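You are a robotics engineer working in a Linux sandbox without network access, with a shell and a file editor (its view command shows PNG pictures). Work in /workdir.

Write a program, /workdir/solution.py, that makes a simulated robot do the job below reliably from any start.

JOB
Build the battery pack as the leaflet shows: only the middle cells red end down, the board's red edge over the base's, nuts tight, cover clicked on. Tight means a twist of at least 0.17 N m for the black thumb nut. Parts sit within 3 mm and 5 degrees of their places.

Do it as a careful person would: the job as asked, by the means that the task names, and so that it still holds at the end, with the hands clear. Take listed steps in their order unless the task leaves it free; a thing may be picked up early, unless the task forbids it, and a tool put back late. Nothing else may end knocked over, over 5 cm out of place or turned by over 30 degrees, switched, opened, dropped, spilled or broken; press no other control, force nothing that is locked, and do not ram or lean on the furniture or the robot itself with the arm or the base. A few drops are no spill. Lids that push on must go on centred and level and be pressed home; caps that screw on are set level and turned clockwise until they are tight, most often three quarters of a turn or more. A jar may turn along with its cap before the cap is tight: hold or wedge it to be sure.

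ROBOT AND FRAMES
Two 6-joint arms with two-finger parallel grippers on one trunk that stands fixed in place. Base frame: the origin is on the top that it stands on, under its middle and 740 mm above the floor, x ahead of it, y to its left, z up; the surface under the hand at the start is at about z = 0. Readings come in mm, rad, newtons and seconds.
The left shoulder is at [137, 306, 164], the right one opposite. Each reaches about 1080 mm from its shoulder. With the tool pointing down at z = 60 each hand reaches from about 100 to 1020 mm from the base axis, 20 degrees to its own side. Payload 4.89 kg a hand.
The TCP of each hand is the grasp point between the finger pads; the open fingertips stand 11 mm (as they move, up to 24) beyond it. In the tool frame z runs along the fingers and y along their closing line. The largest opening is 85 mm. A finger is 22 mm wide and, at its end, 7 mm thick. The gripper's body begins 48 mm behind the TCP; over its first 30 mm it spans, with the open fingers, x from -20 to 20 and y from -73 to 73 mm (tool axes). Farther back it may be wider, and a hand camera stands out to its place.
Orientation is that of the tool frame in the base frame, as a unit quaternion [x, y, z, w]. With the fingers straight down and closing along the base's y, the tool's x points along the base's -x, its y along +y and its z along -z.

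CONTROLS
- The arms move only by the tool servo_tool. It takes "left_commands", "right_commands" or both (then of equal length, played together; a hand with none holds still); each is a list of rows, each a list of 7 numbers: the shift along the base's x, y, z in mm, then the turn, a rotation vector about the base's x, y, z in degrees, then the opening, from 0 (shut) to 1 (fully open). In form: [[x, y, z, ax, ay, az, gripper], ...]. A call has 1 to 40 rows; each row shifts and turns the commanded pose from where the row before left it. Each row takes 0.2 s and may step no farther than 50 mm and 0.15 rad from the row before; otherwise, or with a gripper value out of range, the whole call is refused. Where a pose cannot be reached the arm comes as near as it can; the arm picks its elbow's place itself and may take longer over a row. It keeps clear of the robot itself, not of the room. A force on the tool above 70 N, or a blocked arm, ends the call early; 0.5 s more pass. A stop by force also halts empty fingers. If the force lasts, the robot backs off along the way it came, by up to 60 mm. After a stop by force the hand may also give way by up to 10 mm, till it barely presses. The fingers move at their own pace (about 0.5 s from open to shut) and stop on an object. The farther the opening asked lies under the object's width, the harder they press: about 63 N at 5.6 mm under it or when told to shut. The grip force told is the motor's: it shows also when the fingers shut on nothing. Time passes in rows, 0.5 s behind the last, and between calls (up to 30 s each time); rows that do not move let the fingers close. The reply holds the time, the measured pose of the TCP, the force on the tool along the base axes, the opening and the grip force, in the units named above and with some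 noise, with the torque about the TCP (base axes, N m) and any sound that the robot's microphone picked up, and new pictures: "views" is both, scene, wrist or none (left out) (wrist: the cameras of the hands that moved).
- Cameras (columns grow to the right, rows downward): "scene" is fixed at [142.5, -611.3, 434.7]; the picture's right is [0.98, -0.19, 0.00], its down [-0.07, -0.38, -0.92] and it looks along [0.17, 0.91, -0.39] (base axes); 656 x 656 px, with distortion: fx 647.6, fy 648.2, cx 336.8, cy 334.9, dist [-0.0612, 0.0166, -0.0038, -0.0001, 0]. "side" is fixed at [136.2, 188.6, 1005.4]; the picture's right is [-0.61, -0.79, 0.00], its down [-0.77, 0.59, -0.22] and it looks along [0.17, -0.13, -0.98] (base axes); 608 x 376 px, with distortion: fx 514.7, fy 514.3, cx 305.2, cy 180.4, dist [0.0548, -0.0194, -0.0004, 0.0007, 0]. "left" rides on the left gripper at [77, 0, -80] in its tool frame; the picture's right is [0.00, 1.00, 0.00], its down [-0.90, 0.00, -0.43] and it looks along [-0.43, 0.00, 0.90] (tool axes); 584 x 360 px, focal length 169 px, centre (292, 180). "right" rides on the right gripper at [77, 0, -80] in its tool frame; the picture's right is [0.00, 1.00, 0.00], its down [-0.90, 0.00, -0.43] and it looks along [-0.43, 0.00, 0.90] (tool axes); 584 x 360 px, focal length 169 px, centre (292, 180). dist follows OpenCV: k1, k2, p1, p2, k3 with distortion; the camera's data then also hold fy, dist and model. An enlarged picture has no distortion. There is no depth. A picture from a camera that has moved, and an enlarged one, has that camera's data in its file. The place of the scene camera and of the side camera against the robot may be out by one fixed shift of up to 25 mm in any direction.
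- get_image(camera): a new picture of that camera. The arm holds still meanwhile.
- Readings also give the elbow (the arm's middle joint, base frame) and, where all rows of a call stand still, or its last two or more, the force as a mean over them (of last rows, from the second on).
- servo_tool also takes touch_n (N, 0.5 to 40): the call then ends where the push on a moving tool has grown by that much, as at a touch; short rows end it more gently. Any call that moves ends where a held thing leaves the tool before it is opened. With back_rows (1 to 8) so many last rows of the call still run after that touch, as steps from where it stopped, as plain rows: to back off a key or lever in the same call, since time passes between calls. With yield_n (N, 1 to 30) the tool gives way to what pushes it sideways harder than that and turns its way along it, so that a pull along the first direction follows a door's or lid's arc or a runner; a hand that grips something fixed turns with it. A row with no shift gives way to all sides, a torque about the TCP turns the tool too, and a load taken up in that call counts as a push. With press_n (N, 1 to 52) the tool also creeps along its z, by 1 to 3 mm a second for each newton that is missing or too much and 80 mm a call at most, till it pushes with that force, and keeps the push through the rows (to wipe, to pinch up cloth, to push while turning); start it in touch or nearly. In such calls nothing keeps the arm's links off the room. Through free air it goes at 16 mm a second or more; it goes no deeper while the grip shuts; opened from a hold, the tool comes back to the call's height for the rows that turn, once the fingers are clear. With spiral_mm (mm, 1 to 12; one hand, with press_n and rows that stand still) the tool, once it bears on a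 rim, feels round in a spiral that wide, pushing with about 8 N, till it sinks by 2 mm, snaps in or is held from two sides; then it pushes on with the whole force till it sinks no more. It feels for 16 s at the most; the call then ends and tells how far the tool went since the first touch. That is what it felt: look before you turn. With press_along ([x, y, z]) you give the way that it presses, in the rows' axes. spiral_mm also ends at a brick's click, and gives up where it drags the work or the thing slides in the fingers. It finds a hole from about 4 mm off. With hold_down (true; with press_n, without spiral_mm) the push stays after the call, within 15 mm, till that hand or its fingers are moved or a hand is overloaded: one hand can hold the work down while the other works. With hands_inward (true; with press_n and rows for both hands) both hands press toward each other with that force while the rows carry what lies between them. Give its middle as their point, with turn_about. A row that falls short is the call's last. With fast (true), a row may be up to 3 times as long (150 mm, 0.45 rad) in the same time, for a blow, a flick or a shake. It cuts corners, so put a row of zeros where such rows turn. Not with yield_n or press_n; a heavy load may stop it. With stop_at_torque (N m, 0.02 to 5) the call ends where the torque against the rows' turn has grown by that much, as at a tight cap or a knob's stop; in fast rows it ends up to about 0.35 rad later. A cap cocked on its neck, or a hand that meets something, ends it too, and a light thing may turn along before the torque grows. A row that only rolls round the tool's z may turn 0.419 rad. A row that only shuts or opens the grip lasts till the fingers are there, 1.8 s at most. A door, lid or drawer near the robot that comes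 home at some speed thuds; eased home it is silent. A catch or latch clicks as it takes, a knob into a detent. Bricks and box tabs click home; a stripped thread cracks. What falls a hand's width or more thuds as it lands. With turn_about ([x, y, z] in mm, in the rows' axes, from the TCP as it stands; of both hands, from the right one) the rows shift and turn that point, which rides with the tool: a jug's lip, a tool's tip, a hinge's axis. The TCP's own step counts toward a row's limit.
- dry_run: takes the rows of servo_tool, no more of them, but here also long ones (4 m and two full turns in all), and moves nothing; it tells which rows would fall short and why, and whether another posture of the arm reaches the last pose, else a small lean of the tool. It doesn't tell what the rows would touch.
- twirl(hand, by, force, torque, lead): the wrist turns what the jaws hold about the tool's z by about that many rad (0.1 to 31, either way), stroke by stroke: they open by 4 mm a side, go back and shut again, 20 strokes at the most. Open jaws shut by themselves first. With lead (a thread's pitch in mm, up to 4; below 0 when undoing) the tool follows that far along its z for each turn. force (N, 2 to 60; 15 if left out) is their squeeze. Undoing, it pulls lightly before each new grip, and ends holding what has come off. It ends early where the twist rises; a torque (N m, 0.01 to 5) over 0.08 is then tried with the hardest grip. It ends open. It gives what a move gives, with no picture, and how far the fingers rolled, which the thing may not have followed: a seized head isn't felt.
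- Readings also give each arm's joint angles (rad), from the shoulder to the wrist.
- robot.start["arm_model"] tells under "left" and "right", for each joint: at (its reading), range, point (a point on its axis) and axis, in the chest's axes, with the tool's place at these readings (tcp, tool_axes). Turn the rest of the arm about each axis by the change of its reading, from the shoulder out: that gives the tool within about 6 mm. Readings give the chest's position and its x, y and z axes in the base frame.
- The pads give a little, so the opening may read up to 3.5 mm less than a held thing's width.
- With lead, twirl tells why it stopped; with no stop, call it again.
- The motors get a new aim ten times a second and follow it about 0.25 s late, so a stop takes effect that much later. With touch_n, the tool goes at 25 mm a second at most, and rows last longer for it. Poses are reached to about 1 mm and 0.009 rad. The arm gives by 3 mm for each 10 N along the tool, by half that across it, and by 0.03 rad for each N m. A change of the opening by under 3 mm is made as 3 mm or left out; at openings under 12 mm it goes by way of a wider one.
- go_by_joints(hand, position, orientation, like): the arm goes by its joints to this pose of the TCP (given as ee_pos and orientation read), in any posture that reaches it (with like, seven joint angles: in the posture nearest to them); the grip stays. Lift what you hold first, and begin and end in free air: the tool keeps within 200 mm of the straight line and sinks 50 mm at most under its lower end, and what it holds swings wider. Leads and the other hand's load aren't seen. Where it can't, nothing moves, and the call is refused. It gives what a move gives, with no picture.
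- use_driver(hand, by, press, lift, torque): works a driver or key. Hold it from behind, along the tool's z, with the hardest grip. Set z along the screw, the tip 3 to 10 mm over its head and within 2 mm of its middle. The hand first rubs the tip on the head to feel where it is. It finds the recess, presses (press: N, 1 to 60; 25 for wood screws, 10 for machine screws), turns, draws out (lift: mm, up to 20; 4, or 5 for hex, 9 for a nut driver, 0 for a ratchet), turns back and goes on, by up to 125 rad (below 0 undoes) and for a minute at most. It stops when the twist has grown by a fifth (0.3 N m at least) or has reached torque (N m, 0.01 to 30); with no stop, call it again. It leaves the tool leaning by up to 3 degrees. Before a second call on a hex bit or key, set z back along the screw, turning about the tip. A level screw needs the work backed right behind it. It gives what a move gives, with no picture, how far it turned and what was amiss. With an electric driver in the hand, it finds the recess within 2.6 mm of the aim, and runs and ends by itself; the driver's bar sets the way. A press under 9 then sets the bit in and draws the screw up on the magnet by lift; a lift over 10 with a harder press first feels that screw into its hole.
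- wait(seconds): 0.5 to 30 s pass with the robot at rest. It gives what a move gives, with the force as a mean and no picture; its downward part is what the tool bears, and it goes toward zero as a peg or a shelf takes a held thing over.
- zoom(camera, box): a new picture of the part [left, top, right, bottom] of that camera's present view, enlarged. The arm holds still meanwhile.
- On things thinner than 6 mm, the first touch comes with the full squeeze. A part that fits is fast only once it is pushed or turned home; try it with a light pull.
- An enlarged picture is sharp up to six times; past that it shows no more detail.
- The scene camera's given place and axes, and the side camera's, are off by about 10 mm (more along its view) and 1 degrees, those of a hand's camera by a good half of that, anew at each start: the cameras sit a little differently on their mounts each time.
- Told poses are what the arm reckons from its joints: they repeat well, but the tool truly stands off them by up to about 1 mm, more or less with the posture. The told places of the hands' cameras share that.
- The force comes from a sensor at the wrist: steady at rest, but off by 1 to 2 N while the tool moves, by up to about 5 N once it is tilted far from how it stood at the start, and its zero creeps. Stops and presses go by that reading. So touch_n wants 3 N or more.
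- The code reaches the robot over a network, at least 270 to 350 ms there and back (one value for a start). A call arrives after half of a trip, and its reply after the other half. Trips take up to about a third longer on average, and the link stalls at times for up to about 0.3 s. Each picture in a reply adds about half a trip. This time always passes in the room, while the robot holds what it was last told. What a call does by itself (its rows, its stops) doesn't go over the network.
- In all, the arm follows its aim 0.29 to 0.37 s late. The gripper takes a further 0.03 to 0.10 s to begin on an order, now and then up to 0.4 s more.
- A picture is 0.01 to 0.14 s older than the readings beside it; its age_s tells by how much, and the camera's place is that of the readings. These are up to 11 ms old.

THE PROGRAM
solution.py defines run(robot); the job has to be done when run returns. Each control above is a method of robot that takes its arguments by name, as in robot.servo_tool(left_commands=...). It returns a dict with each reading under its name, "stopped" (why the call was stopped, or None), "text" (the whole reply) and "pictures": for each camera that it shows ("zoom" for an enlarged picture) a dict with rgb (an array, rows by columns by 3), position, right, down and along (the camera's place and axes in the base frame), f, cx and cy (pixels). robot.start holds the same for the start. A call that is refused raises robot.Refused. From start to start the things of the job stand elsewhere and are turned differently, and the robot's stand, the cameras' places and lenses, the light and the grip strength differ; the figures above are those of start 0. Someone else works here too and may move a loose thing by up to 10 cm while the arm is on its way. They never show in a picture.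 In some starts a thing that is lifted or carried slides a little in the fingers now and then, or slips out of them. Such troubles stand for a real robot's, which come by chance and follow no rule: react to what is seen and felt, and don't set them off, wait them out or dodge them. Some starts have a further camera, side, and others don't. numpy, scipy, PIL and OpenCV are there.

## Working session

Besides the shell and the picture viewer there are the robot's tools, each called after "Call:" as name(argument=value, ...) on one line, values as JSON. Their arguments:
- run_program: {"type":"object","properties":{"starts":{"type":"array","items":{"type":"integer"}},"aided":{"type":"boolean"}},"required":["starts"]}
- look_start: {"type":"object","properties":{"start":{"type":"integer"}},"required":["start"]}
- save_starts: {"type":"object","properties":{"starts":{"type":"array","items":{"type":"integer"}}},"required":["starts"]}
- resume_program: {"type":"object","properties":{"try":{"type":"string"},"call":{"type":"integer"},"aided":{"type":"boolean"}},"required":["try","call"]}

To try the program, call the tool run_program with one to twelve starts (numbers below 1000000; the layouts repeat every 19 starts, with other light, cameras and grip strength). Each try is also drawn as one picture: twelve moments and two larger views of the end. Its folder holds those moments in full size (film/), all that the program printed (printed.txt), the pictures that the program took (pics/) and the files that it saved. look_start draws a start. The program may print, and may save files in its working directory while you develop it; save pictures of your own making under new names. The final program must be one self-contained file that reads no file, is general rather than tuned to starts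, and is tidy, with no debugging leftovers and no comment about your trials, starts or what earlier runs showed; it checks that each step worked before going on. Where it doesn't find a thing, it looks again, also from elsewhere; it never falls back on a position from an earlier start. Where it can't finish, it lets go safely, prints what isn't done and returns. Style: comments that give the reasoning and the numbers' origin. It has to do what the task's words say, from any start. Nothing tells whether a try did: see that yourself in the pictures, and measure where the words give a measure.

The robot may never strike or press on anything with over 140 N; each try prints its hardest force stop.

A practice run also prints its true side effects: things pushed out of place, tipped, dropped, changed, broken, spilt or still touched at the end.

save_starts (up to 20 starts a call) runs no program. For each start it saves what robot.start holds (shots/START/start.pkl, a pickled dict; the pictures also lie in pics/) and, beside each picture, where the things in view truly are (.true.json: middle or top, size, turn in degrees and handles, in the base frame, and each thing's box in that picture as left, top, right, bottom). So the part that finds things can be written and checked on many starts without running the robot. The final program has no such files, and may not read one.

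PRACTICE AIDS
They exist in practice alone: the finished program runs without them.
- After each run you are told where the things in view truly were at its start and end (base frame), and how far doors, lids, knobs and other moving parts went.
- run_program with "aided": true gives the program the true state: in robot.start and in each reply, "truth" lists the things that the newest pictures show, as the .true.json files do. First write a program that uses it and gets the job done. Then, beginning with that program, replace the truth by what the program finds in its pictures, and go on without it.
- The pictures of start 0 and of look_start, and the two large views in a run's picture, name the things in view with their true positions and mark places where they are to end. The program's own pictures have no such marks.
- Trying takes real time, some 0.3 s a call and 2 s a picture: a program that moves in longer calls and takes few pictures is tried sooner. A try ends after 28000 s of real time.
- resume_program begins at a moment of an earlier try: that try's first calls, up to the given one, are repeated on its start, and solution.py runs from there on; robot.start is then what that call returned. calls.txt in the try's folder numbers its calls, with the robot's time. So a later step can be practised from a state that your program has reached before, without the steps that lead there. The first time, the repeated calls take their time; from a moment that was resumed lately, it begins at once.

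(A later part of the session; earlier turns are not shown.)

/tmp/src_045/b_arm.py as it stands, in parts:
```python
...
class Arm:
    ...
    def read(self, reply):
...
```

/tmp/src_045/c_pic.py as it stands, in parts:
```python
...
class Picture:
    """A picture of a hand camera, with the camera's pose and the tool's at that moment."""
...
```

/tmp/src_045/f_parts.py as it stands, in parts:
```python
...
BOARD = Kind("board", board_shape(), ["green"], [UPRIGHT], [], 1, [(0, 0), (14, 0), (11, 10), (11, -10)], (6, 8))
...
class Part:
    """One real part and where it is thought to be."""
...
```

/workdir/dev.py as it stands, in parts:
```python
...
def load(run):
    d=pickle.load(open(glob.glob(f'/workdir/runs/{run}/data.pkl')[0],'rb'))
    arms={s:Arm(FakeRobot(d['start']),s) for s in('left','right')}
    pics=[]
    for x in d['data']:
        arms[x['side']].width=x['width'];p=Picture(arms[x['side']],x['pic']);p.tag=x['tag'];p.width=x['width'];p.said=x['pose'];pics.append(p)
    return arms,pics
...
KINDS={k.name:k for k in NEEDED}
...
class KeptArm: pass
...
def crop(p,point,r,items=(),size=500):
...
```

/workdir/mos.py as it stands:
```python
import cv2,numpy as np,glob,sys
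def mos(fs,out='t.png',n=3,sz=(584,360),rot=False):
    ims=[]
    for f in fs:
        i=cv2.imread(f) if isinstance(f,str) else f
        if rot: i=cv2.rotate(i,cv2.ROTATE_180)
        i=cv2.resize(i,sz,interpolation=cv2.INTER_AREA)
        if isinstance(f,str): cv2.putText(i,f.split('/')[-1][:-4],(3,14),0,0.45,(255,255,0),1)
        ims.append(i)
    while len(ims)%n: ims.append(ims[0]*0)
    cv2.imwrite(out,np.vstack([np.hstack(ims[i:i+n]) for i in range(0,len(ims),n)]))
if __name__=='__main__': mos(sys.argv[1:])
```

Call:
run_program(starts=[0,1,2,3,4,5,6], aided=true)

```text
start 0: the program ran to its end; ended at 1037 s after 650 calls; force stops 0; side effects: none; picture: runs/046_start0/film.png
truly, at the start (base frame, mm): battery pack base middle [252.0, 118.0, 44.0], turned -84.0 degrees; cell holder middle [342.0, 246.0, 9.0], turned -176.0 degrees; cell holder middle [341.0, 380.0, 9.0], turned 83.0 degrees; teal cell middle [178.0, -38.0, 38.0], turned 82.0 degrees; teal cell middle [184.0, 3.0, 38.0], turned 152.0 degrees; teal cell middle [177.0, -157.0, 32.0], turned -12.0 degrees; teal cell middle [266.0, 12.0, 32.0], turned -156.0 degrees; teal cell middle [217.0, -86.0, 38.0], turned 2.0 degrees; teal cell middle [223.0, -45.0, 38.0], turned 72.0 degrees; blue spacer middle [238.0, 287.0, 15.0], turned 85.0 degrees; blue spacer middle [306.0, -117.0, 15.0], turned 15.0 degrees; green contact board middle [452.0, -39.0, 16.0], turned 176.0 degrees; black thumb nut middle [418.0, 160.0, 8.0], turned 79.0 degrees; black thumb nut middle [478.0, 221.0, 8.0], turned -55.0 degrees; yellow blade fuse middle [346.0, -25.0, 3.0], turned -99.0 degrees; purple balance module middle [145.0, 109.0, 7.0], turned 10.0 degrees
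truly, at the end (base frame, mm): battery pack base middle [252.0, 118.0, 44.0], turned -84.0 degrees; cell holder middle [349.0, -301.0, 58.0], turned -156.0 degrees; cell holder middle [283.0, 363.0, 9.0], turned 82.0 degrees; teal cell middle [256.0, -237.0, 51.0], turned 92.0 degrees; teal cell middle [184.0, 3.0, 38.0], turned 153.0 degrees; teal cell middle [417.0, 94.0, 18.0], turned 4.0 degrees; teal cell middle [313.0, 3.0, 9.0], turned -83.0 degrees; teal cell middle [217.0, -86.0, 38.0], turned 2.0 degrees; teal cell middle [223.0, -46.0, 38.0], turned 76.0 degrees; blue spacer middle [264.0, -140.0, 7.0], turned 180.0 degrees; blue spacer middle [365.0, -82.0, 7.0], turned 68.0 degrees; green contact board middle [292.0, -32.0, 18.0], turned 153.0 degrees; black thumb nut middle [501.0, -454.0, 8.0], turned -40.0 degrees; black thumb nut middle [73.0, -24.0, 12.0], turned -105.0 degrees; yellow blade fuse middle [354.0, -14.0, 3.0], turned -137.0 degrees; purple balance module middle [346.0, -42.0, 11.0], turned -112.0 degrees
calls 650 sim 1036 wall 982

start 1: the program ran to its end; ended at 1163 s after 806 calls; force stops 0; side effects: none; picture: runs/046_start1/film.png
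truly, at the start (base frame, mm): battery pack base middle [219.0, 76.0, 44.0], turned 6.0 degrees; cell holder middle [170.0, 257.0, 9.0], turned -45.0 degrees; cell holder middle [318.0, 299.0, 9.0], turned 110.0 degrees; teal cell middle [277.0, -103.0, 38.0], turned 95.0 degrees; teal cell middle [274.0, -61.0, 38.0], turned 165.0 degrees; teal cell middle [197.0, -175.0, 32.0], turned -78.0 degrees; teal cell middle [319.0, -57.0, 38.0], turned -55.0 degrees; teal cell middle [326.0, -141.0, 38.0], turned 15.0 degrees; teal cell middle [323.0, -99.0, 38.0], turned 85.0 degrees; blue spacer middle [325.0, 103.0, 15.0], turned 171.0 degrees; blue spacer middle [183.0, -129.0, 15.0], turned -26.0 degrees; green contact board middle [430.0, -98.0, 16.0], turned 147.0 degrees; black thumb nut middle [347.0, 161.0, 8.0], turned 119.0 degrees; black thumb nut middle [406.0, 97.0, 8.0], turned 79.0 degrees; yellow blade fuse middle [478.0, 69.0, 3.0], turned -32.0 degrees; purple balance module middle [457.0, 132.0, 7.0], turned -67.0 degrees
truly, at the end (base frame, mm): battery pack base middle [238.0, 113.0, 44.0], turned 6.0 degrees; cell holder middle [358.0, -5.0, 27.0], turned -50.0 degrees; cell holder middle [229.0, -170.0, 39.0], turned 121.0 degrees; teal cell middle [421.0, -227.0, 9.0], turned -122.0 degrees; teal cell middle [274.0, -61.0, 38.0], turned 165.0 degrees; teal cell middle [184.0, -174.0, 33.0], turned -79.0 degrees; teal cell middle [262.0, -179.0, 15.0], turned -51.0 degrees; teal cell middle [324.0, -141.0, 39.0], turned 16.0 degrees; teal cell middle [319.0, -98.0, 39.0], turned 83.0 degrees; blue spacer middle [438.0, -207.0, 7.0], turned -122.0 degrees; blue spacer middle [157.0, -135.0, 15.0], turned -24.0 degrees; green contact board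 middle [221.0, -159.0, 9.0], turned 91.0 degrees; black thumb nut middle [342.0, -14.0, 9.0], turned -139.0 degrees; black thumb nut middle [158.0, 331.0, 9.0], turned -99.0 degrees; yellow blade fuse middle [254.0, -130.0, 18.0], turned 5.0 degrees; purple balance module middle [367.0, 207.0, 13.0], turned 111.0 degrees
calls 806 sim 1162 wall 1105

start 2: the program ran to its end; ended at 1116 s after 751 calls; force stops 0; side effects: none; picture: runs/046_start2/film.png
truly, at the start (base frame, mm): battery pack base middle [149.0, 152.0, 44.0], turned 85.0 degrees; cell holder middle [193.0, 298.0, 9.0], turned 179.0 degrees; cell holder middle [321.0, 293.0, 9.0], turned -102.0 degrees; teal cell middle [280.0, -116.0, 38.0], turned 89.0 degrees; teal cell middle [280.0, -74.0, 38.0], turned 159.0 degrees; teal cell middle [91.0, -113.0, 32.0], turned 41.0 degrees; teal cell middle [326.0, -75.0, 38.0], turned -61.0 degrees; teal cell middle [325.0, -159.0, 38.0], turned 9.0 degrees; teal cell middle [326.0, -117.0, 38.0], turned 79.0 degrees; blue spacer middle [280.0, 102.0, 15.0], turned 3.0 degrees; blue spacer middle [191.0, 30.0, 15.0], turned 12.0 degrees; green contact board middle [433.0, -106.0, 21.0], turned -92.0 degrees; black thumb nut middle [320.0, 170.0, 8.0], turned -49.0 degrees; black thumb nut middle [318.0, 80.0, 8.0], turned -168.0 degrees; yellow blade fuse middle [174.0, -80.0, 3.0], turned -103.0 degrees; purple balance module middle [241.0, 85.0, 7.0], turned 94.0 degrees
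truly, at the end (base frame, mm): battery pack base middle [149.0, 152.0, 44.0], turned 85.0 degrees; cell holder middle [260.0, 204.0, 23.0], turned -177.0 degrees; cell holder middle [304.0, 77.0, 19.0], turned -131.0 degrees; teal cell middle [280.0, -116.0, 38.0], turned 89.0 degrees; teal cell middle [280.0, -74.0, 38.0], turned 159.0 degrees; teal cell middle [302.0, 23.0, 9.0], turned -94.0 degrees; teal cell middle [385.0, -105.0, 18.0], turned -124.0 degrees; teal cell middle [325.0, -159.0, 38.0], turned 9.0 degrees; teal cell middle [239.0, 213.0, 9.0], turned 0.0 degrees; blue spacer middle [284.0, 7.0, 15.0], turned 19.0 degrees; blue spacer middle [207.0, 91.0, 7.0], turned 66.0 degrees; green contact board middle [417.0, -48.0, 11.0], turned -51.0 degrees; black thumb nut middle [221.0, -72.0, 12.0], turned -71.0 degrees; black thumb nut middle [575.0, -120.0, 9.0], turned -124.0 degrees; yellow blade fuse middle [262.0, 12.0, 3.0], turned 111.0 degrees; purple balance module middle [401.0, -129.0, 7.0], turned 129.0 degrees
calls 751 sim 1115 wall 1038

start 3: the program ran to its end; ended at 1176 s after 788 calls; force stops 0; side effects: none; picture: runs/046_start3/film.png
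truly, at the start (base frame, mm): battery pack base middle [216.0, 13.0, 44.0], turned -179.0 degrees; cell holder middle [118.0, 262.0, 9.0], turned 157.0 degrees; cell holder middle [288.0, 156.0, 9.0], turned -94.0 degrees; teal cell middle [204.0, -138.0, 38.0], turned 102.0 degrees; teal cell middle [196.0, -97.0, 38.0], turned 172.0 degrees; teal cell middle [19.0, -187.0, 32.0], turned -48.0 degrees; teal cell middle [241.0, -88.0, 38.0], turned -48.0 degrees; teal cell middle [258.0, -170.0, 38.0], turned 22.0 degrees; teal cell middle [249.0, -129.0, 38.0], turned 92.0 degrees; blue spacer middle [182.0, 114.0, 15.0], turned -176.0 degrees; blue spacer middle [207.0, 187.0, 15.0], turned 153.0 degrees; green contact board middle [403.0, -172.0, 17.0], turned 0.0 degrees; black thumb nut middle [425.0, 104.0, 8.0], turned 100.0 degrees; black thumb nut middle [316.0, 62.0, 8.0], turned 164.0 degrees; yellow blade fuse middle [318.0, -238.0, 3.0], turned -116.0 degrees; purple balance module middle [108.0, -127.0, 7.0], turned -3.0 degrees
truly, at the end (base frame, mm): battery pack base middle [216.0, 9.0, 44.0], turned 178.0 degrees; cell holder middle [61.0, 259.0, 9.0], turned 158.0 degrees; cell holder middle [246.0, 5.0, 23.0], turned -103.0 degrees; teal cell middle [145.0, 112.0, 9.0], turned -180.0 degrees; teal cell middle [196.0, -97.0, 38.0], turned 172.0 degrees; teal cell middle [19.0, -187.0, 32.0], turned -48.0 degrees; teal cell middle [310.0, -354.0, 51.0], turned -53.0 degrees; teal cell middle [258.0, -170.0, 38.0], turned 22.0 degrees; teal cell middle [386.0, 8.0, 9.0], turned 136.0 degrees; blue spacer middle [226.0, 67.0, 7.0], turned -84.0 degrees; blue spacer middle [334.0, 162.0, 7.0], turned -120.0 degrees; green contact board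 middle [373.0, -79.0, 21.0], turned -4.0 degrees; black thumb nut middle [332.0, 313.0, 8.0], turned 120.0 degrees; black thumb nut middle [307.0, 308.0, 8.0], turned -132.0 degrees; yellow blade fuse middle [304.0, -334.0, 45.0], turned 84.0 degrees; purple balance module middle [289.0, -169.0, 12.0], turned -163.0 degrees
calls 788 sim 1176 wall 1108

start 4: the program ran to its end; ended at 1288 s after 881 calls; force stops 0; side effects: none; picture: runs/046_start4/film.png
truly, at the start (base frame, mm): battery pack base middle [291.0, 74.0, 44.0], turned -87.0 degrees; cell holder middle [122.0, 90.0, 9.0], turned 96.0 degrees; cell holder middle [283.0, 260.0, 9.0], turned 80.0 degrees; teal cell middle [281.0, -92.0, 38.0], turned 93.0 degrees; teal cell middle [279.0, -50.0, 38.0], turned 163.0 degrees; teal cell middle [196.0, -230.0, 32.0], turned 163.0 degrees; teal cell middle [325.0, -47.0, 38.0], turned -57.0 degrees; teal cell middle [329.0, -131.0, 38.0], turned 13.0 degrees; teal cell middle [327.0, -89.0, 38.0], turned 83.0 degrees; blue spacer middle [220.0, 55.0, 15.0], turned 84.0 degrees; blue spacer middle [199.0, -89.0, 15.0], turned 175.0 degrees; green contact board middle [413.0, -133.0, 21.0], turned -104.0 degrees; black thumb nut middle [385.0, 80.0, 8.0], turned 109.0 degrees; black thumb nut middle [493.0, 54.0, 8.0], turned -33.0 degrees; yellow blade fuse middle [434.0, 123.0, 3.0], turned -39.0 degrees; purple balance module middle [63.0, -86.0, 7.0], turned -93.0 degrees
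truly, at the end (base frame, mm): battery pack base middle [291.0, 74.0, 44.0], turned -87.0 degrees; cell holder middle [121.0, 90.0, 9.0], turned 95.0 degrees; cell holder middle [368.0, -324.0, 57.0], turned 57.0 degrees; teal cell middle [322.0, -264.0, 59.0], turned 69.0 degrees; teal cell middle [357.0, -215.0, 9.0], turned 101.0 degrees; teal cell middle [196.0, -230.0, 32.0], turned 163.0 degrees; teal cell middle [251.0, -162.0, 9.0], turned -126.0 degrees; teal cell middle [329.0, -131.0, 38.0], turned 13.0 degrees; teal cell middle [327.0, -89.0, 38.0], turned 83.0 degrees; blue spacer middle [217.0, -3.0, 7.0], turned -121.0 degrees; blue spacer middle [184.0, -81.0, 7.0], turned -180.0 degrees; green contact board middle [229.0, -78.0, 22.0], turned -60.0 degrees; black thumb nut middle [356.0, 84.0, 9.0], turned 112.0 degrees; black thumb nut middle [240.0, 121.0, 9.0], turned 4.0 degrees; yellow blade fuse middle [-10.0, 102.0, 3.0], turned 175.0 degrees; purple balance module middle [290.0, -12.0, 13.0], turned 45.0 degrees
calls 881 sim 1288 wall 1141

start 5: the program ran to its end; ended at 920 s after 634 calls; force stops 0; side effects: none; picture: runs/046_start5/film.png
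truly, at the start (base frame, mm): battery pack base middle [173.0, 218.0, 44.0], turned 46.0 degrees; cell holder middle [233.0, 414.0, 9.0], turned 65.0 degrees; cell holder middle [363.0, 395.0, 9.0], turned -90.0 degrees; teal cell middle [270.0, 50.0, 38.0], turned 90.0 degrees; teal cell middle [270.0, 92.0, 38.0], turned 160.0 degrees; teal cell middle [188.0, 36.0, 32.0], turned 144.0 degrees; teal cell middle [316.0, 92.0, 38.0], turned -60.0 degrees; teal cell middle [316.0, 8.0, 38.0], turned 10.0 degrees; teal cell middle [316.0, 50.0, 38.0], turned 80.0 degrees; blue spacer middle [308.0, 378.0, 15.0], turned 87.0 degrees; blue spacer middle [363.0, -48.0, 15.0], turned 160.0 degrees; green contact board middle [406.0, 67.0, 21.0], turned -78.0 degrees; black thumb nut middle [307.0, 154.0, 8.0], turned -77.0 degrees; black thumb nut middle [368.0, 243.0, 8.0], turned 67.0 degrees; yellow blade fuse middle [492.0, 133.0, 3.0], turned 17.0 degrees; purple balance module middle [132.0, 89.0, 7.0], turned 80.0 degrees
truly, at the end (base frame, mm): battery pack base middle [199.0, 250.0, 44.0], turned 46.0 degrees; cell holder middle [322.0, -73.0, 50.0], turned 63.0 degrees; cell holder middle [362.0, 395.0, 9.0], turned -91.0 degrees; teal cell middle [269.0, 50.0, 39.0], turned 90.0 degrees; teal cell middle [349.0, 6.0, 28.0], turned -62.0 degrees; teal cell middle [191.0, 66.0, 9.0], turned 175.0 degrees; teal cell middle [247.0, 149.0, 9.0], turned -141.0 degrees; teal cell middle [319.0, 9.0, 39.0], turned 11.0 degrees; teal cell middle [316.0, 50.0, 38.0], turned 80.0 degrees; blue spacer middle [47.0, 48.0, 7.0], turned -175.0 degrees; blue spacer middle [363.0, -48.0, 15.0], turned 160.0 degrees; green contact board middle [278.0, -17.0, 49.0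], turned -108.0 degrees; black thumb nut middle [195.0, -82.0, 8.0], turned -125.0 degrees; black thumb nut middle [348.0, 395.0, 24.0], turned 73.0 degrees; yellow blade fuse middle [401.0, 336.0, 3.0], turned 4.0 degrees; purple balance module middle [90.0, 179.0, 7.0], turned 157.0 degrees
calls 634 sim 920 wall 934

start 6: the program ran to its end; ended at 1092 s after 738 calls; force stops 0; side effects: none; picture: runs/046_start6/film.png
truly, at the start (base frame, mm): battery pack base middle [225.0, 55.0, 44.0], turned 2.0 degrees; cell holder middle [248.0, 303.0, 9.0], turned -105.0 degrees; cell holder middle [340.0, 172.0, 9.0], turned -92.0 degrees; teal cell middle [270.0, -100.0, 38.0], turned 90.0 degrees; teal cell middle [270.0, -58.0, 38.0], turned 160.0 degrees; teal cell middle [84.0, -60.0, 32.0], turned -10.0 degrees; teal cell middle [316.0, -58.0, 38.0], turned -60.0 degrees; teal cell middle [316.0, -142.0, 38.0], turned 10.0 degrees; teal cell middle [316.0, -100.0, 38.0], turned 80.0 degrees; blue spacer middle [153.0, 139.0, 15.0], turned -36.0 degrees; blue spacer middle [328.0, 263.0, 15.0], turned 90.0 degrees; green contact board middle [472.0, -135.0, 7.0], turned -88.0 degrees; black thumb nut middle [424.0, 81.0, 8.0], turned -130.0 degrees; black thumb nut middle [480.0, 96.0, 8.0], turned -99.0 degrees; yellow blade fuse middle [365.0, -36.0, 3.0], turned 4.0 degrees; purple balance module middle [471.0, 144.0, 7.0], turned 146.0 degrees
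truly, at the end (base frame, mm): battery pack base middle [265.0, 61.0, 44.0], turned -22.0 degrees; cell holder middle [156.0, -255.0, 9.0], turned -108.0 degrees; cell holder middle [305.0, 105.0, 20.0], turned -86.0 degrees; teal cell middle [231.0, 207.0, 9.0], turned -122.0 degrees; teal cell middle [199.0, -313.0, 9.0], turned 158.0 degrees; teal cell middle [38.0, -67.0, 9.0], turned -87.0 degrees; teal cell middle [316.0, -58.0, 38.0], turned -60.0 degrees; teal cell middle [316.0, -142.0, 38.0], turned 10.0 degrees; teal cell middle [358.0, 38.0, 9.0], turned 122.0 degrees; blue spacer middle [418.0, 200.0, 15.0], turned -69.0 degrees; blue spacer middle [224.0, -382.0, 7.0], turned -162.0 degrees; green contact board middle [300.0, 156.0, 26.0], turned -112.0 degrees; black thumb nut middle [378.0, -268.0, 53.0], turned -117.0 degrees; black thumb nut middle [467.0, -360.0, 9.0], turned -108.0 degrees; yellow blade fuse middle [365.0, -36.0, 3.0], turned 4.0 degrees; purple balance module middle [471.0, 144.0, 7.0], turned 146.0 degrees
calls 738 sim 1092 wall 1066
```

```bash
cd /workdir; grep -hE "DROP|vanished" runs/046_start*/notes.txt | sed -E 's/^[0-9]+ [0-9]+s w[0-9]+ //; s/DROP //; s/\.0//g' | sort -k2,2 -s | awk '{$1=""; print}' | cut -c1-80 | paste - - | column -t -s$'\t'
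```

```text
bash: column: command not found
```

```bash
cd /workdir && export OMP_NUM_THREADS=1 && cat >> dev.py <<'E'

def unpack(d):
    a=KeptArm();a.camera_error=d['err'];a.cast=d.get('cast',0);a.width=d['width'];a.told_mount=inv(d['tool'])@d['told'];T=d['told']
    return Picture(a,dict(rgb=d['rgb'],f=d['f'],cx=d['centre'][0]+.5,cy=d['centre'][1]+.5,right=T[:3,0],down=T[:3,1],along=T[:3,2],position=T[:3,3]))
class Drop:
    def __init__(s,path):
        d=pickle.load(open(path,'rb'));s.name=path.split('_start')[1].replace('/drop','.')[:-4];s.kind=KINDS[d['kind']];s.truth=d['truth'];s.c=np.array(s.truth['centre']);s.seen=d['seen'];s.was=d['was']
        s.wide=[unpack(p) for p in d['wide']];s.close=[unpack(p) for p in d['close']];s.known=[Part(KINDS[k],T) for k,T in d['known']]
def drops(kinds=None,run='046'):
    for f in sorted(glob.glob(f'/workdir/runs/{run}_start*/drop*.pkl')):
        d=Drop(f)
        if not kinds or d.kind.name in kinds: yield d
E
grep -hE "DROP" runs/046_start*/notes.txt | sed -E 's/^[0-9]+ [0-9]+s w[0-9]+ //; s/DROP [0-9]+ //; s/\.0//g; s/\[[-0-9, ]+\] ([0-9]+) \[([-0-9]+), [0-9]+\] went/t\1 z\2 w/; s/ \[\]//' | sort -s -k1,1 | awk '{k=$1; $1=""; a[k]=a[k] " |" $0} END {for (k in a) print k, a[k]}'; grep -h vanished runs/046_start*/notes.txt
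```

```text
spacer  | t90 z-3 w 86 found 1 | t90 z-3 w 68 found 1 | t90 z-3 w 70 found 1 | t90 z-3 w 119 found 1 | t90 z11 w 29 missed | t90 z-3 w 30 found 1 | t90 z-3 w 61 found 1 | t90 z-3 w 74 found 1 | t90 z-3 w 235 found 1 | t0 z0 w 100 found 0 | t90 z-3 w 104 found 1
nut  | t0 z11 w 2 missed | t90 z-5 w 84 missed | t56 z-8 w 39 missed | t53 z-8 w 49 missed | t47 z-8 w 144 missed | t90 z-5 w 14 missed | t170 z1 w 58 missed | t180 z0 w 79 missed | t47 z-8 w 64 missed | t47 z-8 w 62 missed | t180 z0 w 60 missed | t62 z6 w 12 missed | t0 z45 w 1 missed | t47 z-8 w 74 found 0
cell  | t108 z-4 w 81 WRONG 2 | t90 z40 w 50 WRONG 2 | t78 z-1 w 46 missed | t90 z-2 w 42 WRONG 0 | t90 z-4 w 146 missed | t75 z-1 w 41 missed | t90 z-1 w 45 found 2 | t90 z-2 w 71 found 2 | t90 z-3 w 132 found 2 | t90 z38 w 44 WRONG 1 | t90 z0 w 143 found 2 | t90 z48 w 40 missed | t90 z-2 w 59 found 2 | t90 z-3 w 97 found 2 | t98 z45 w 45 missed | t90 z-4 w 91 found 2 | t90 z-3 w 101 found 2
board  | t178 z10 w 53 missed | t153 z-8 w 23 missed | t164 z-9 w 76 missed | t21 z0 w 22 found 0 | t0 z14 w 5 found 0 | t0 z0 w 3 found 0 | t17 z0 w 28 found 0 | t38 z14 w 53 missed | t7 z14 w 19 found 0 | t0 z18 w 4 found 0
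module  | t162 z0 w 29 WRONG 1 | t90 z0 w 111 missed | t90 z0 w 22 found 1 | t47 z-5 w 51 missed | t90 z0 w 26 missed
holder  | t8 z42 w 7 missed | t8 z24 w 12 missed | t5 z14 w 3 missed | t9 z0 w 19 missed | t13 z0 w 44 missed | t0 z14 w 6 missed | t0 z0 w 51 found 0 | t5 z43 w 32 missed | t18 z22 w 28 missed | t90 z0 w 33 missed
fuse  | t90 z0 w 84 found 0 | t92 z50 w 11 missed | t90 z0 w 19 found 0 | t90 z42 w 36 WRONG 0 | t90 z0 w 32 found 0 | t90 z0 w 109 found 0 | t61 z-2 w 91 found 0
645 1029s w978 vanished cover
801 1156s w1101 vanished cover
746 1108s w1034 vanished cover
783 1169s w1104 vanished cover
876 1279s w1137 vanished cover
629 913s w931 vanished cover
668 976s w958 vanished cell
702 1029s w1019 vanished holder
733 1085s w1063 vanished cover
```

```bash
cd /workdir && export OMP_NUM_THREADS=1 && cat > /tmp/a.py <<'E'
exec(open('dev.py').read())
ims=[]
for d in drops(['nut','module','board']):
    for p in d.close[:1]+d.close[-2:-1] if d.kind is not BOARD else d.close[:1]:
        im=crop(p,d.c,d.kind.radius*(1.7 if d.kind is not BOARD else 1.15),size=160);cv2.putText(im,f"{d.name} t{d.truth['tilt']}",(2,12),0,.4,(0,255,255));ims.append(im)
while len(ims)%8: ims.append(0*ims[0])
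cv2.imwrite('/tmp/o.png',np.vstack([np.hstack(ims[i:i+8]) for i in range(0,len(ims),8)]))
E
python - < /tmp/a.py
```

```text
(no output)
```

View /tmp/o.png

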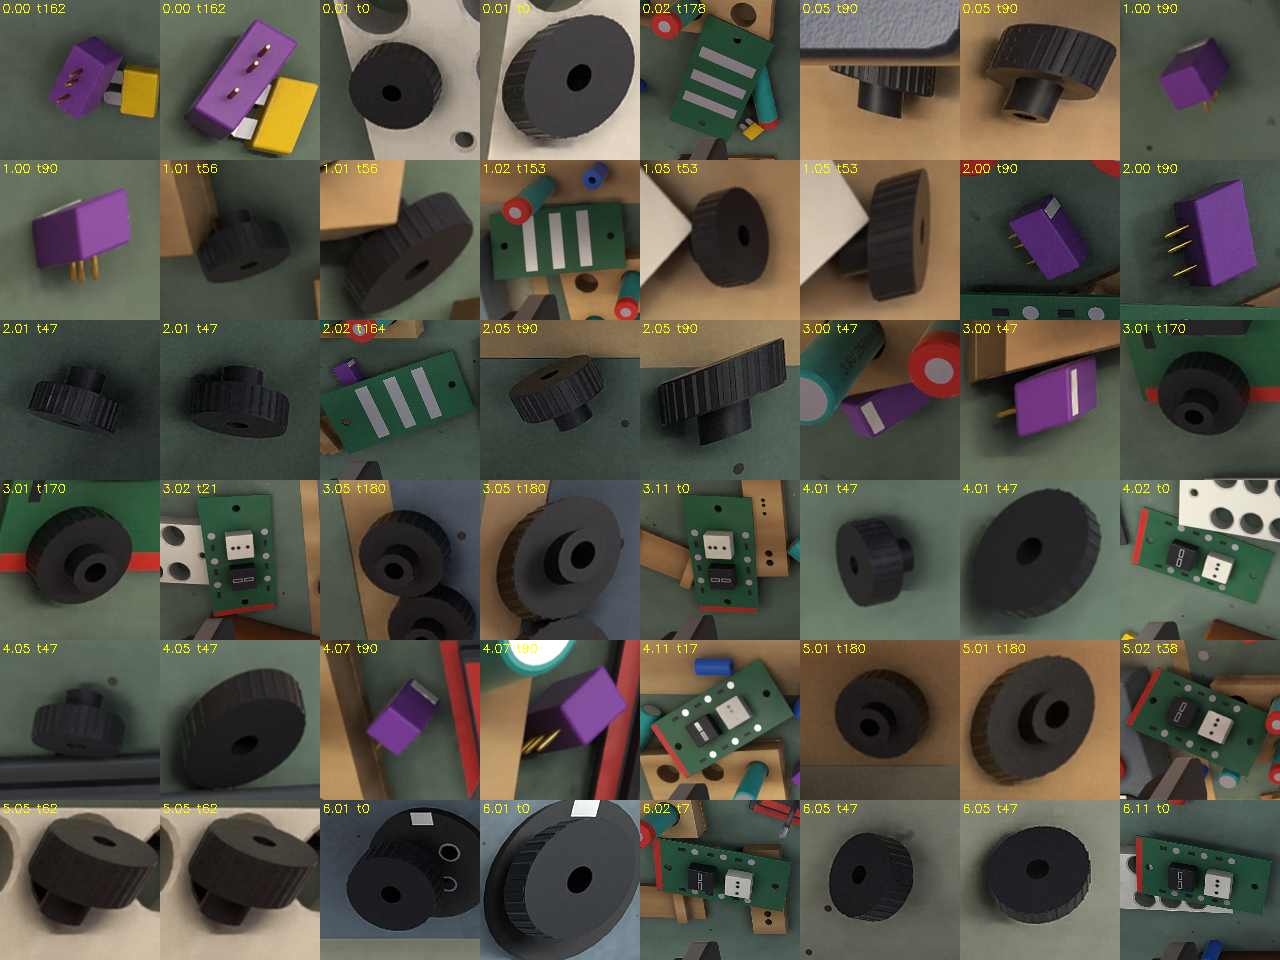

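```bash
cd /workdir && sed -n 76,194p src/d_shape.py; sed -n 1,53p src/e_fit.py | grep -v '^# ---'
```

```text
        self.spots, self.colours = np.zeros((0, 2, 3)), np.zeros(0, "U8")

    def add_edges(self, points, tangents, first, second, rounding=0.0):
        rows = np.stack(np.broadcast_arrays(points, tangents, first, second), axis=1)
        self.edges = np.r_[self.edges, rows]
        self.roundings = np.r_[self.roundings, np.full(len(rows), rounding)]

    def add_spots(self, points, normals, colour):
        if colour:
            rows = np.stack(np.broadcast_arrays(points, normals), axis=1)
            self.spots = np.r_[self.spots, rows]
            self.colours = np.r_[self.colours, [colour] * len(rows)]

    def uncolour(self, solid, margin=0.7):
        """Drops the spots that something new covers."""
        keep = solid.distance(self.spots[:, 0]) > margin
        self.spots, self.colours = self.spots[keep], self.colours[keep]

    def add_face_spots(self, middle, half, normal, colour):
        inner = np.maximum(half - 0.5, 0)
        lines = [spread(-h, h, 2 * self.step) for h in inner]
        self.add_spots(middle + np.array(np.meshgrid(*lines)).reshape(3, -1).T, normal, colour)

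    def line(self, a, b, facing):
        a, b = np.array([a, b], float)
        self.add_edges(a + spread(0, 1, self.step / norm(b - a))[:, None] * (b - a), unit(b - a), facing, facing)

    def box(self, x, y, z, colour, rounding=0.0, slack=0.15):
        solid = block(x, y, z, slack + 0.35 * rounding)
        middle, half, axes = solid.T[:3, 3], solid.half, np.eye(3)
        self.uncolour(solid)
        self.solids.append(solid)
        for i, j, k in ((0, 1, 2), (1, 2, 0), (2, 0, 1)):
            along = spread(rounding - half[i], half[i] - rounding, self.step)[:, None] * axes[i]
            for first, second in itertools.product((axes[j], -axes[j]), (axes[k], -axes[k])):
                corner = middle + (first + second) * (half - rounding)
                self.add_edges(corner + along, axes[i], first, second, rounding)
            for normal in (axes[i], -axes[i]):
                self.add_face_spots(middle + normal * half, (half - rounding) * (1 - axes[i]), normal, colour)
        return self

    def circle(self, radius, step):
        angles = spread(0, 2 * pi, min(step / radius, 0.6))
        return np.c_[np.cos(angles), np.sin(angles), 0 * angles]

    def cylinder(self, radius, z, colour, x=0.0, y=0.0, rims=(-1, 1), rounding=0.0):
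        solid = rod(radius, z, x, y)
        solid.slack += 0.35 * rounding
        self.uncolour(solid)
        self.solids.append(solid)
        outward = self.circle(radius, self.step)
        for end in rims:
            middle = np.array([x, y, z[end > 0]])
            rim = middle + radius * outward - rounding * (outward + end * Z)
            self.add_edges(rim, np.cross(Z, outward), outward, end * Z, rounding)
            self.add_spots(middle + 0.75 * radius * outward[::2], end * Z, colour)
        axis = np.array([[[x, y, height], Z] for height in spread(*z, self.step)])
        self.sides = np.r_[self.sides, axis]
        self.radii = np.r_[self.radii, np.full(len(axis), radius)]
        for height in spread(*z, 3 * self.step):
            self.add_spots([x, y, height] + radius * outward[::2], outward[::2], colour)
        return self

    def disc(self, radius, x, y, z, colour, up=1):
        """A round mark or hole on a face that looks up or down."""
        self.uncolour(rod(radius, (z - 1, z + 1), x, y))
        outward = self.circle(radius, self.step)
        self.add_edges([x, y, z] + radius * outward, np.cross(Z, outward), up * Z, up * Z)
        self.add_spots([x, y, z] + 0.75 * radius * outward[::3], up * Z, colour)
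        return self

    def patch(self, x, y, z, normal, colour):
        """A rectangular mark on a face; its range along the normal has no length."""
        solid = block(x, y, z)
        middle, half = solid.T[:3, 3], solid.half
        self.uncolour(solid)
        flat = [axis for axis in np.eye(3) if axis @ normal == 0]
        for along, across in (flat, flat[::-1]):
            steps = spread(-half @ along, half @ along, self.step)[:, None] * along
            for side in (-1, 1):
                self.add_edges(middle + side * across * half + steps, along, normal, normal)
        self.add_face_spots(middle, half, normal, colour)
        return self

    def add(self, other, T):
        """Takes in another shape at the pose T."""
        def moved(rows):
            rows = rows @ T[:3, :3].T
            rows[:, 0] += T[:3, 3]
            return rows
        self.solids += [solid.moved(T) for solid in other.solids]
        self.edges = np.r_[self.edges, moved(other.edges)]
        self.sides = np.r_[self.sides, moved(other.sides)]
        self.spots = np.r_[self.spots, moved(other.spots)]
        self.roundings = np.r_[self.roundings, other.roundings]
        self.radii = np.r_[self.radii, other.radii]
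        self.colours = np.r_[self.colours, other.colours]
        return self

    def outline(self, eye):
        """Points and tangents of the edges that face an eye given in the shape's frame."""
        points, tangents, first, second = self.edges.transpose(1, 0, 2)
        view = unit(eye - points)
        a, b = (first * view).sum(axis=1), (second * view).sum(axis=1)
        crease = np.minimum(a, b) > 0
        # A rounded edge shows only as a silhouette, where the view grazes the rounding.
        shows = (np.maximum(a, b) > 0.15) & ~(crease & (self.roundings > 0) & (np.minimum(a, b) > 0.1))
        grazed = unit(first * abs(b)[:, None] + second * abs(a)[:, None])
        points = points + self.roundings[:, None] * grazed
        centres, axes = self.sides.transpose(1, 0, 2)
        toward = eye - centres - axes * ((eye - centres) * axes).sum(axis=1, keepdims=True)
        near = self.radii / np.maximum(norm(toward, axis=1), 1e-6)
        outside = near < 0.6
        ahead = unit(toward) * (self.radii * near)[:, None]
        aside = np.cross(axes, unit(toward)) * (self.radii * np.sqrt(abs(1 - near ** 2)))[:, None]
        return (np.r_[points[shows], (centres + ahead + aside)[outside], (centres + ahead - aside)[outside]],
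                np.r_[tangents[shows], axes[outside], axes[outside]])


# Fitting a shape to the edges in pictures

def in_sight(picture, points, solids):
    """Which points (base frame) lie in the picture and behind none of the solids."""
    pixels = picture.project(points)
    seen = ((pixels > 2) & (pixels < np.array(picture.rgb.shape[1::-1]) - 3)).all(axis=1)
    eye = picture.camera[:3, 3]
    for solid in [*solids, *picture.fingers]:
        if seen.any():
            seen[seen] = ~solid.hides(points[seen], eye)
    return seen


def sample(image, pixels, border=cv2.BORDER_CONSTANT):
    pixels = np.asarray(pixels, np.float32)
    return cv2.remap(image, pixels[..., 0], pixels[..., 1], cv2.INTER_LINEAR, borderMode=border)


def edges_in_sight(picture, shape, T, others=()):
    """The shape's edge samples that the picture shows: in its own frame, and their directions."""
    eye = picture.camera[:3, 3]
    local, tangents = shape.outline(apply(inv(T), eye))
    points = apply(T, local)
    along = picture.project(apply(T, local + 0.1 * tangents)) - picture.project(points)
    seen = in_sight(picture, points, [*(s.moved(T) for s in shape.solids), *others])
    seen &= norm(along, axis=1) > 0.025 * picture.f / norm(points - eye, axis=1)      # not seen end on
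    return local[seen], unit(along[seen])


def edge_support(picture, shape, T, offsets, others=(), lines=None):
    """How well the picture's edges follow the shape's, for each of many shifts of T."""
    local, along = edges_in_sight(picture, shape, T, others)
    if len(local) < 8:
        return np.zeros(len(offsets))
    few = slice(None, None, ceil(len(local) / (80 if lines is None else 200)))
    ux, uy = along[few].T
    found = sample(picture.lines if lines is None else lines, picture.project(apply(T, local[few]) + offsets[:, None]))
    return (found * np.c_[uy ** 2 - ux ** 2, -2 * ux * uy]).sum(axis=2).mean(axis=1)


def scanned(picture, kind, T, others=()):
    """The pose on the bench round T that the picture's edges support best. A fit by itself
    finds edges only within a millimetre or two."""
    middle, step = apply(T, kind.middle), 0.2 + kind.radius / 50
    offsets = step * lattice(range(-13, 14), range(-13, 14), [0])
    lines = cv2.GaussianBlur(picture.lines, (0, 0), 0.4 * step * picture.f / norm(middle - picture.camera[:3, 3]))
    angles = np.linspace(-0.5, 0.5, 29) if kind.symmetry or abs(T[2, 2]) < 0.5 else [0]
    spun = [shift(*middle) @ turn(Z * angle) @ shift(*-middle) @ T for angle in angles]
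    support = np.array([edge_support(picture, kind.shape, S, offsets, others, lines) for S in spun])
    angle, offset = np.unravel_index(support.argmax(), support.shape)
    return shift(*offsets[offset]) @ spun[angle]
```

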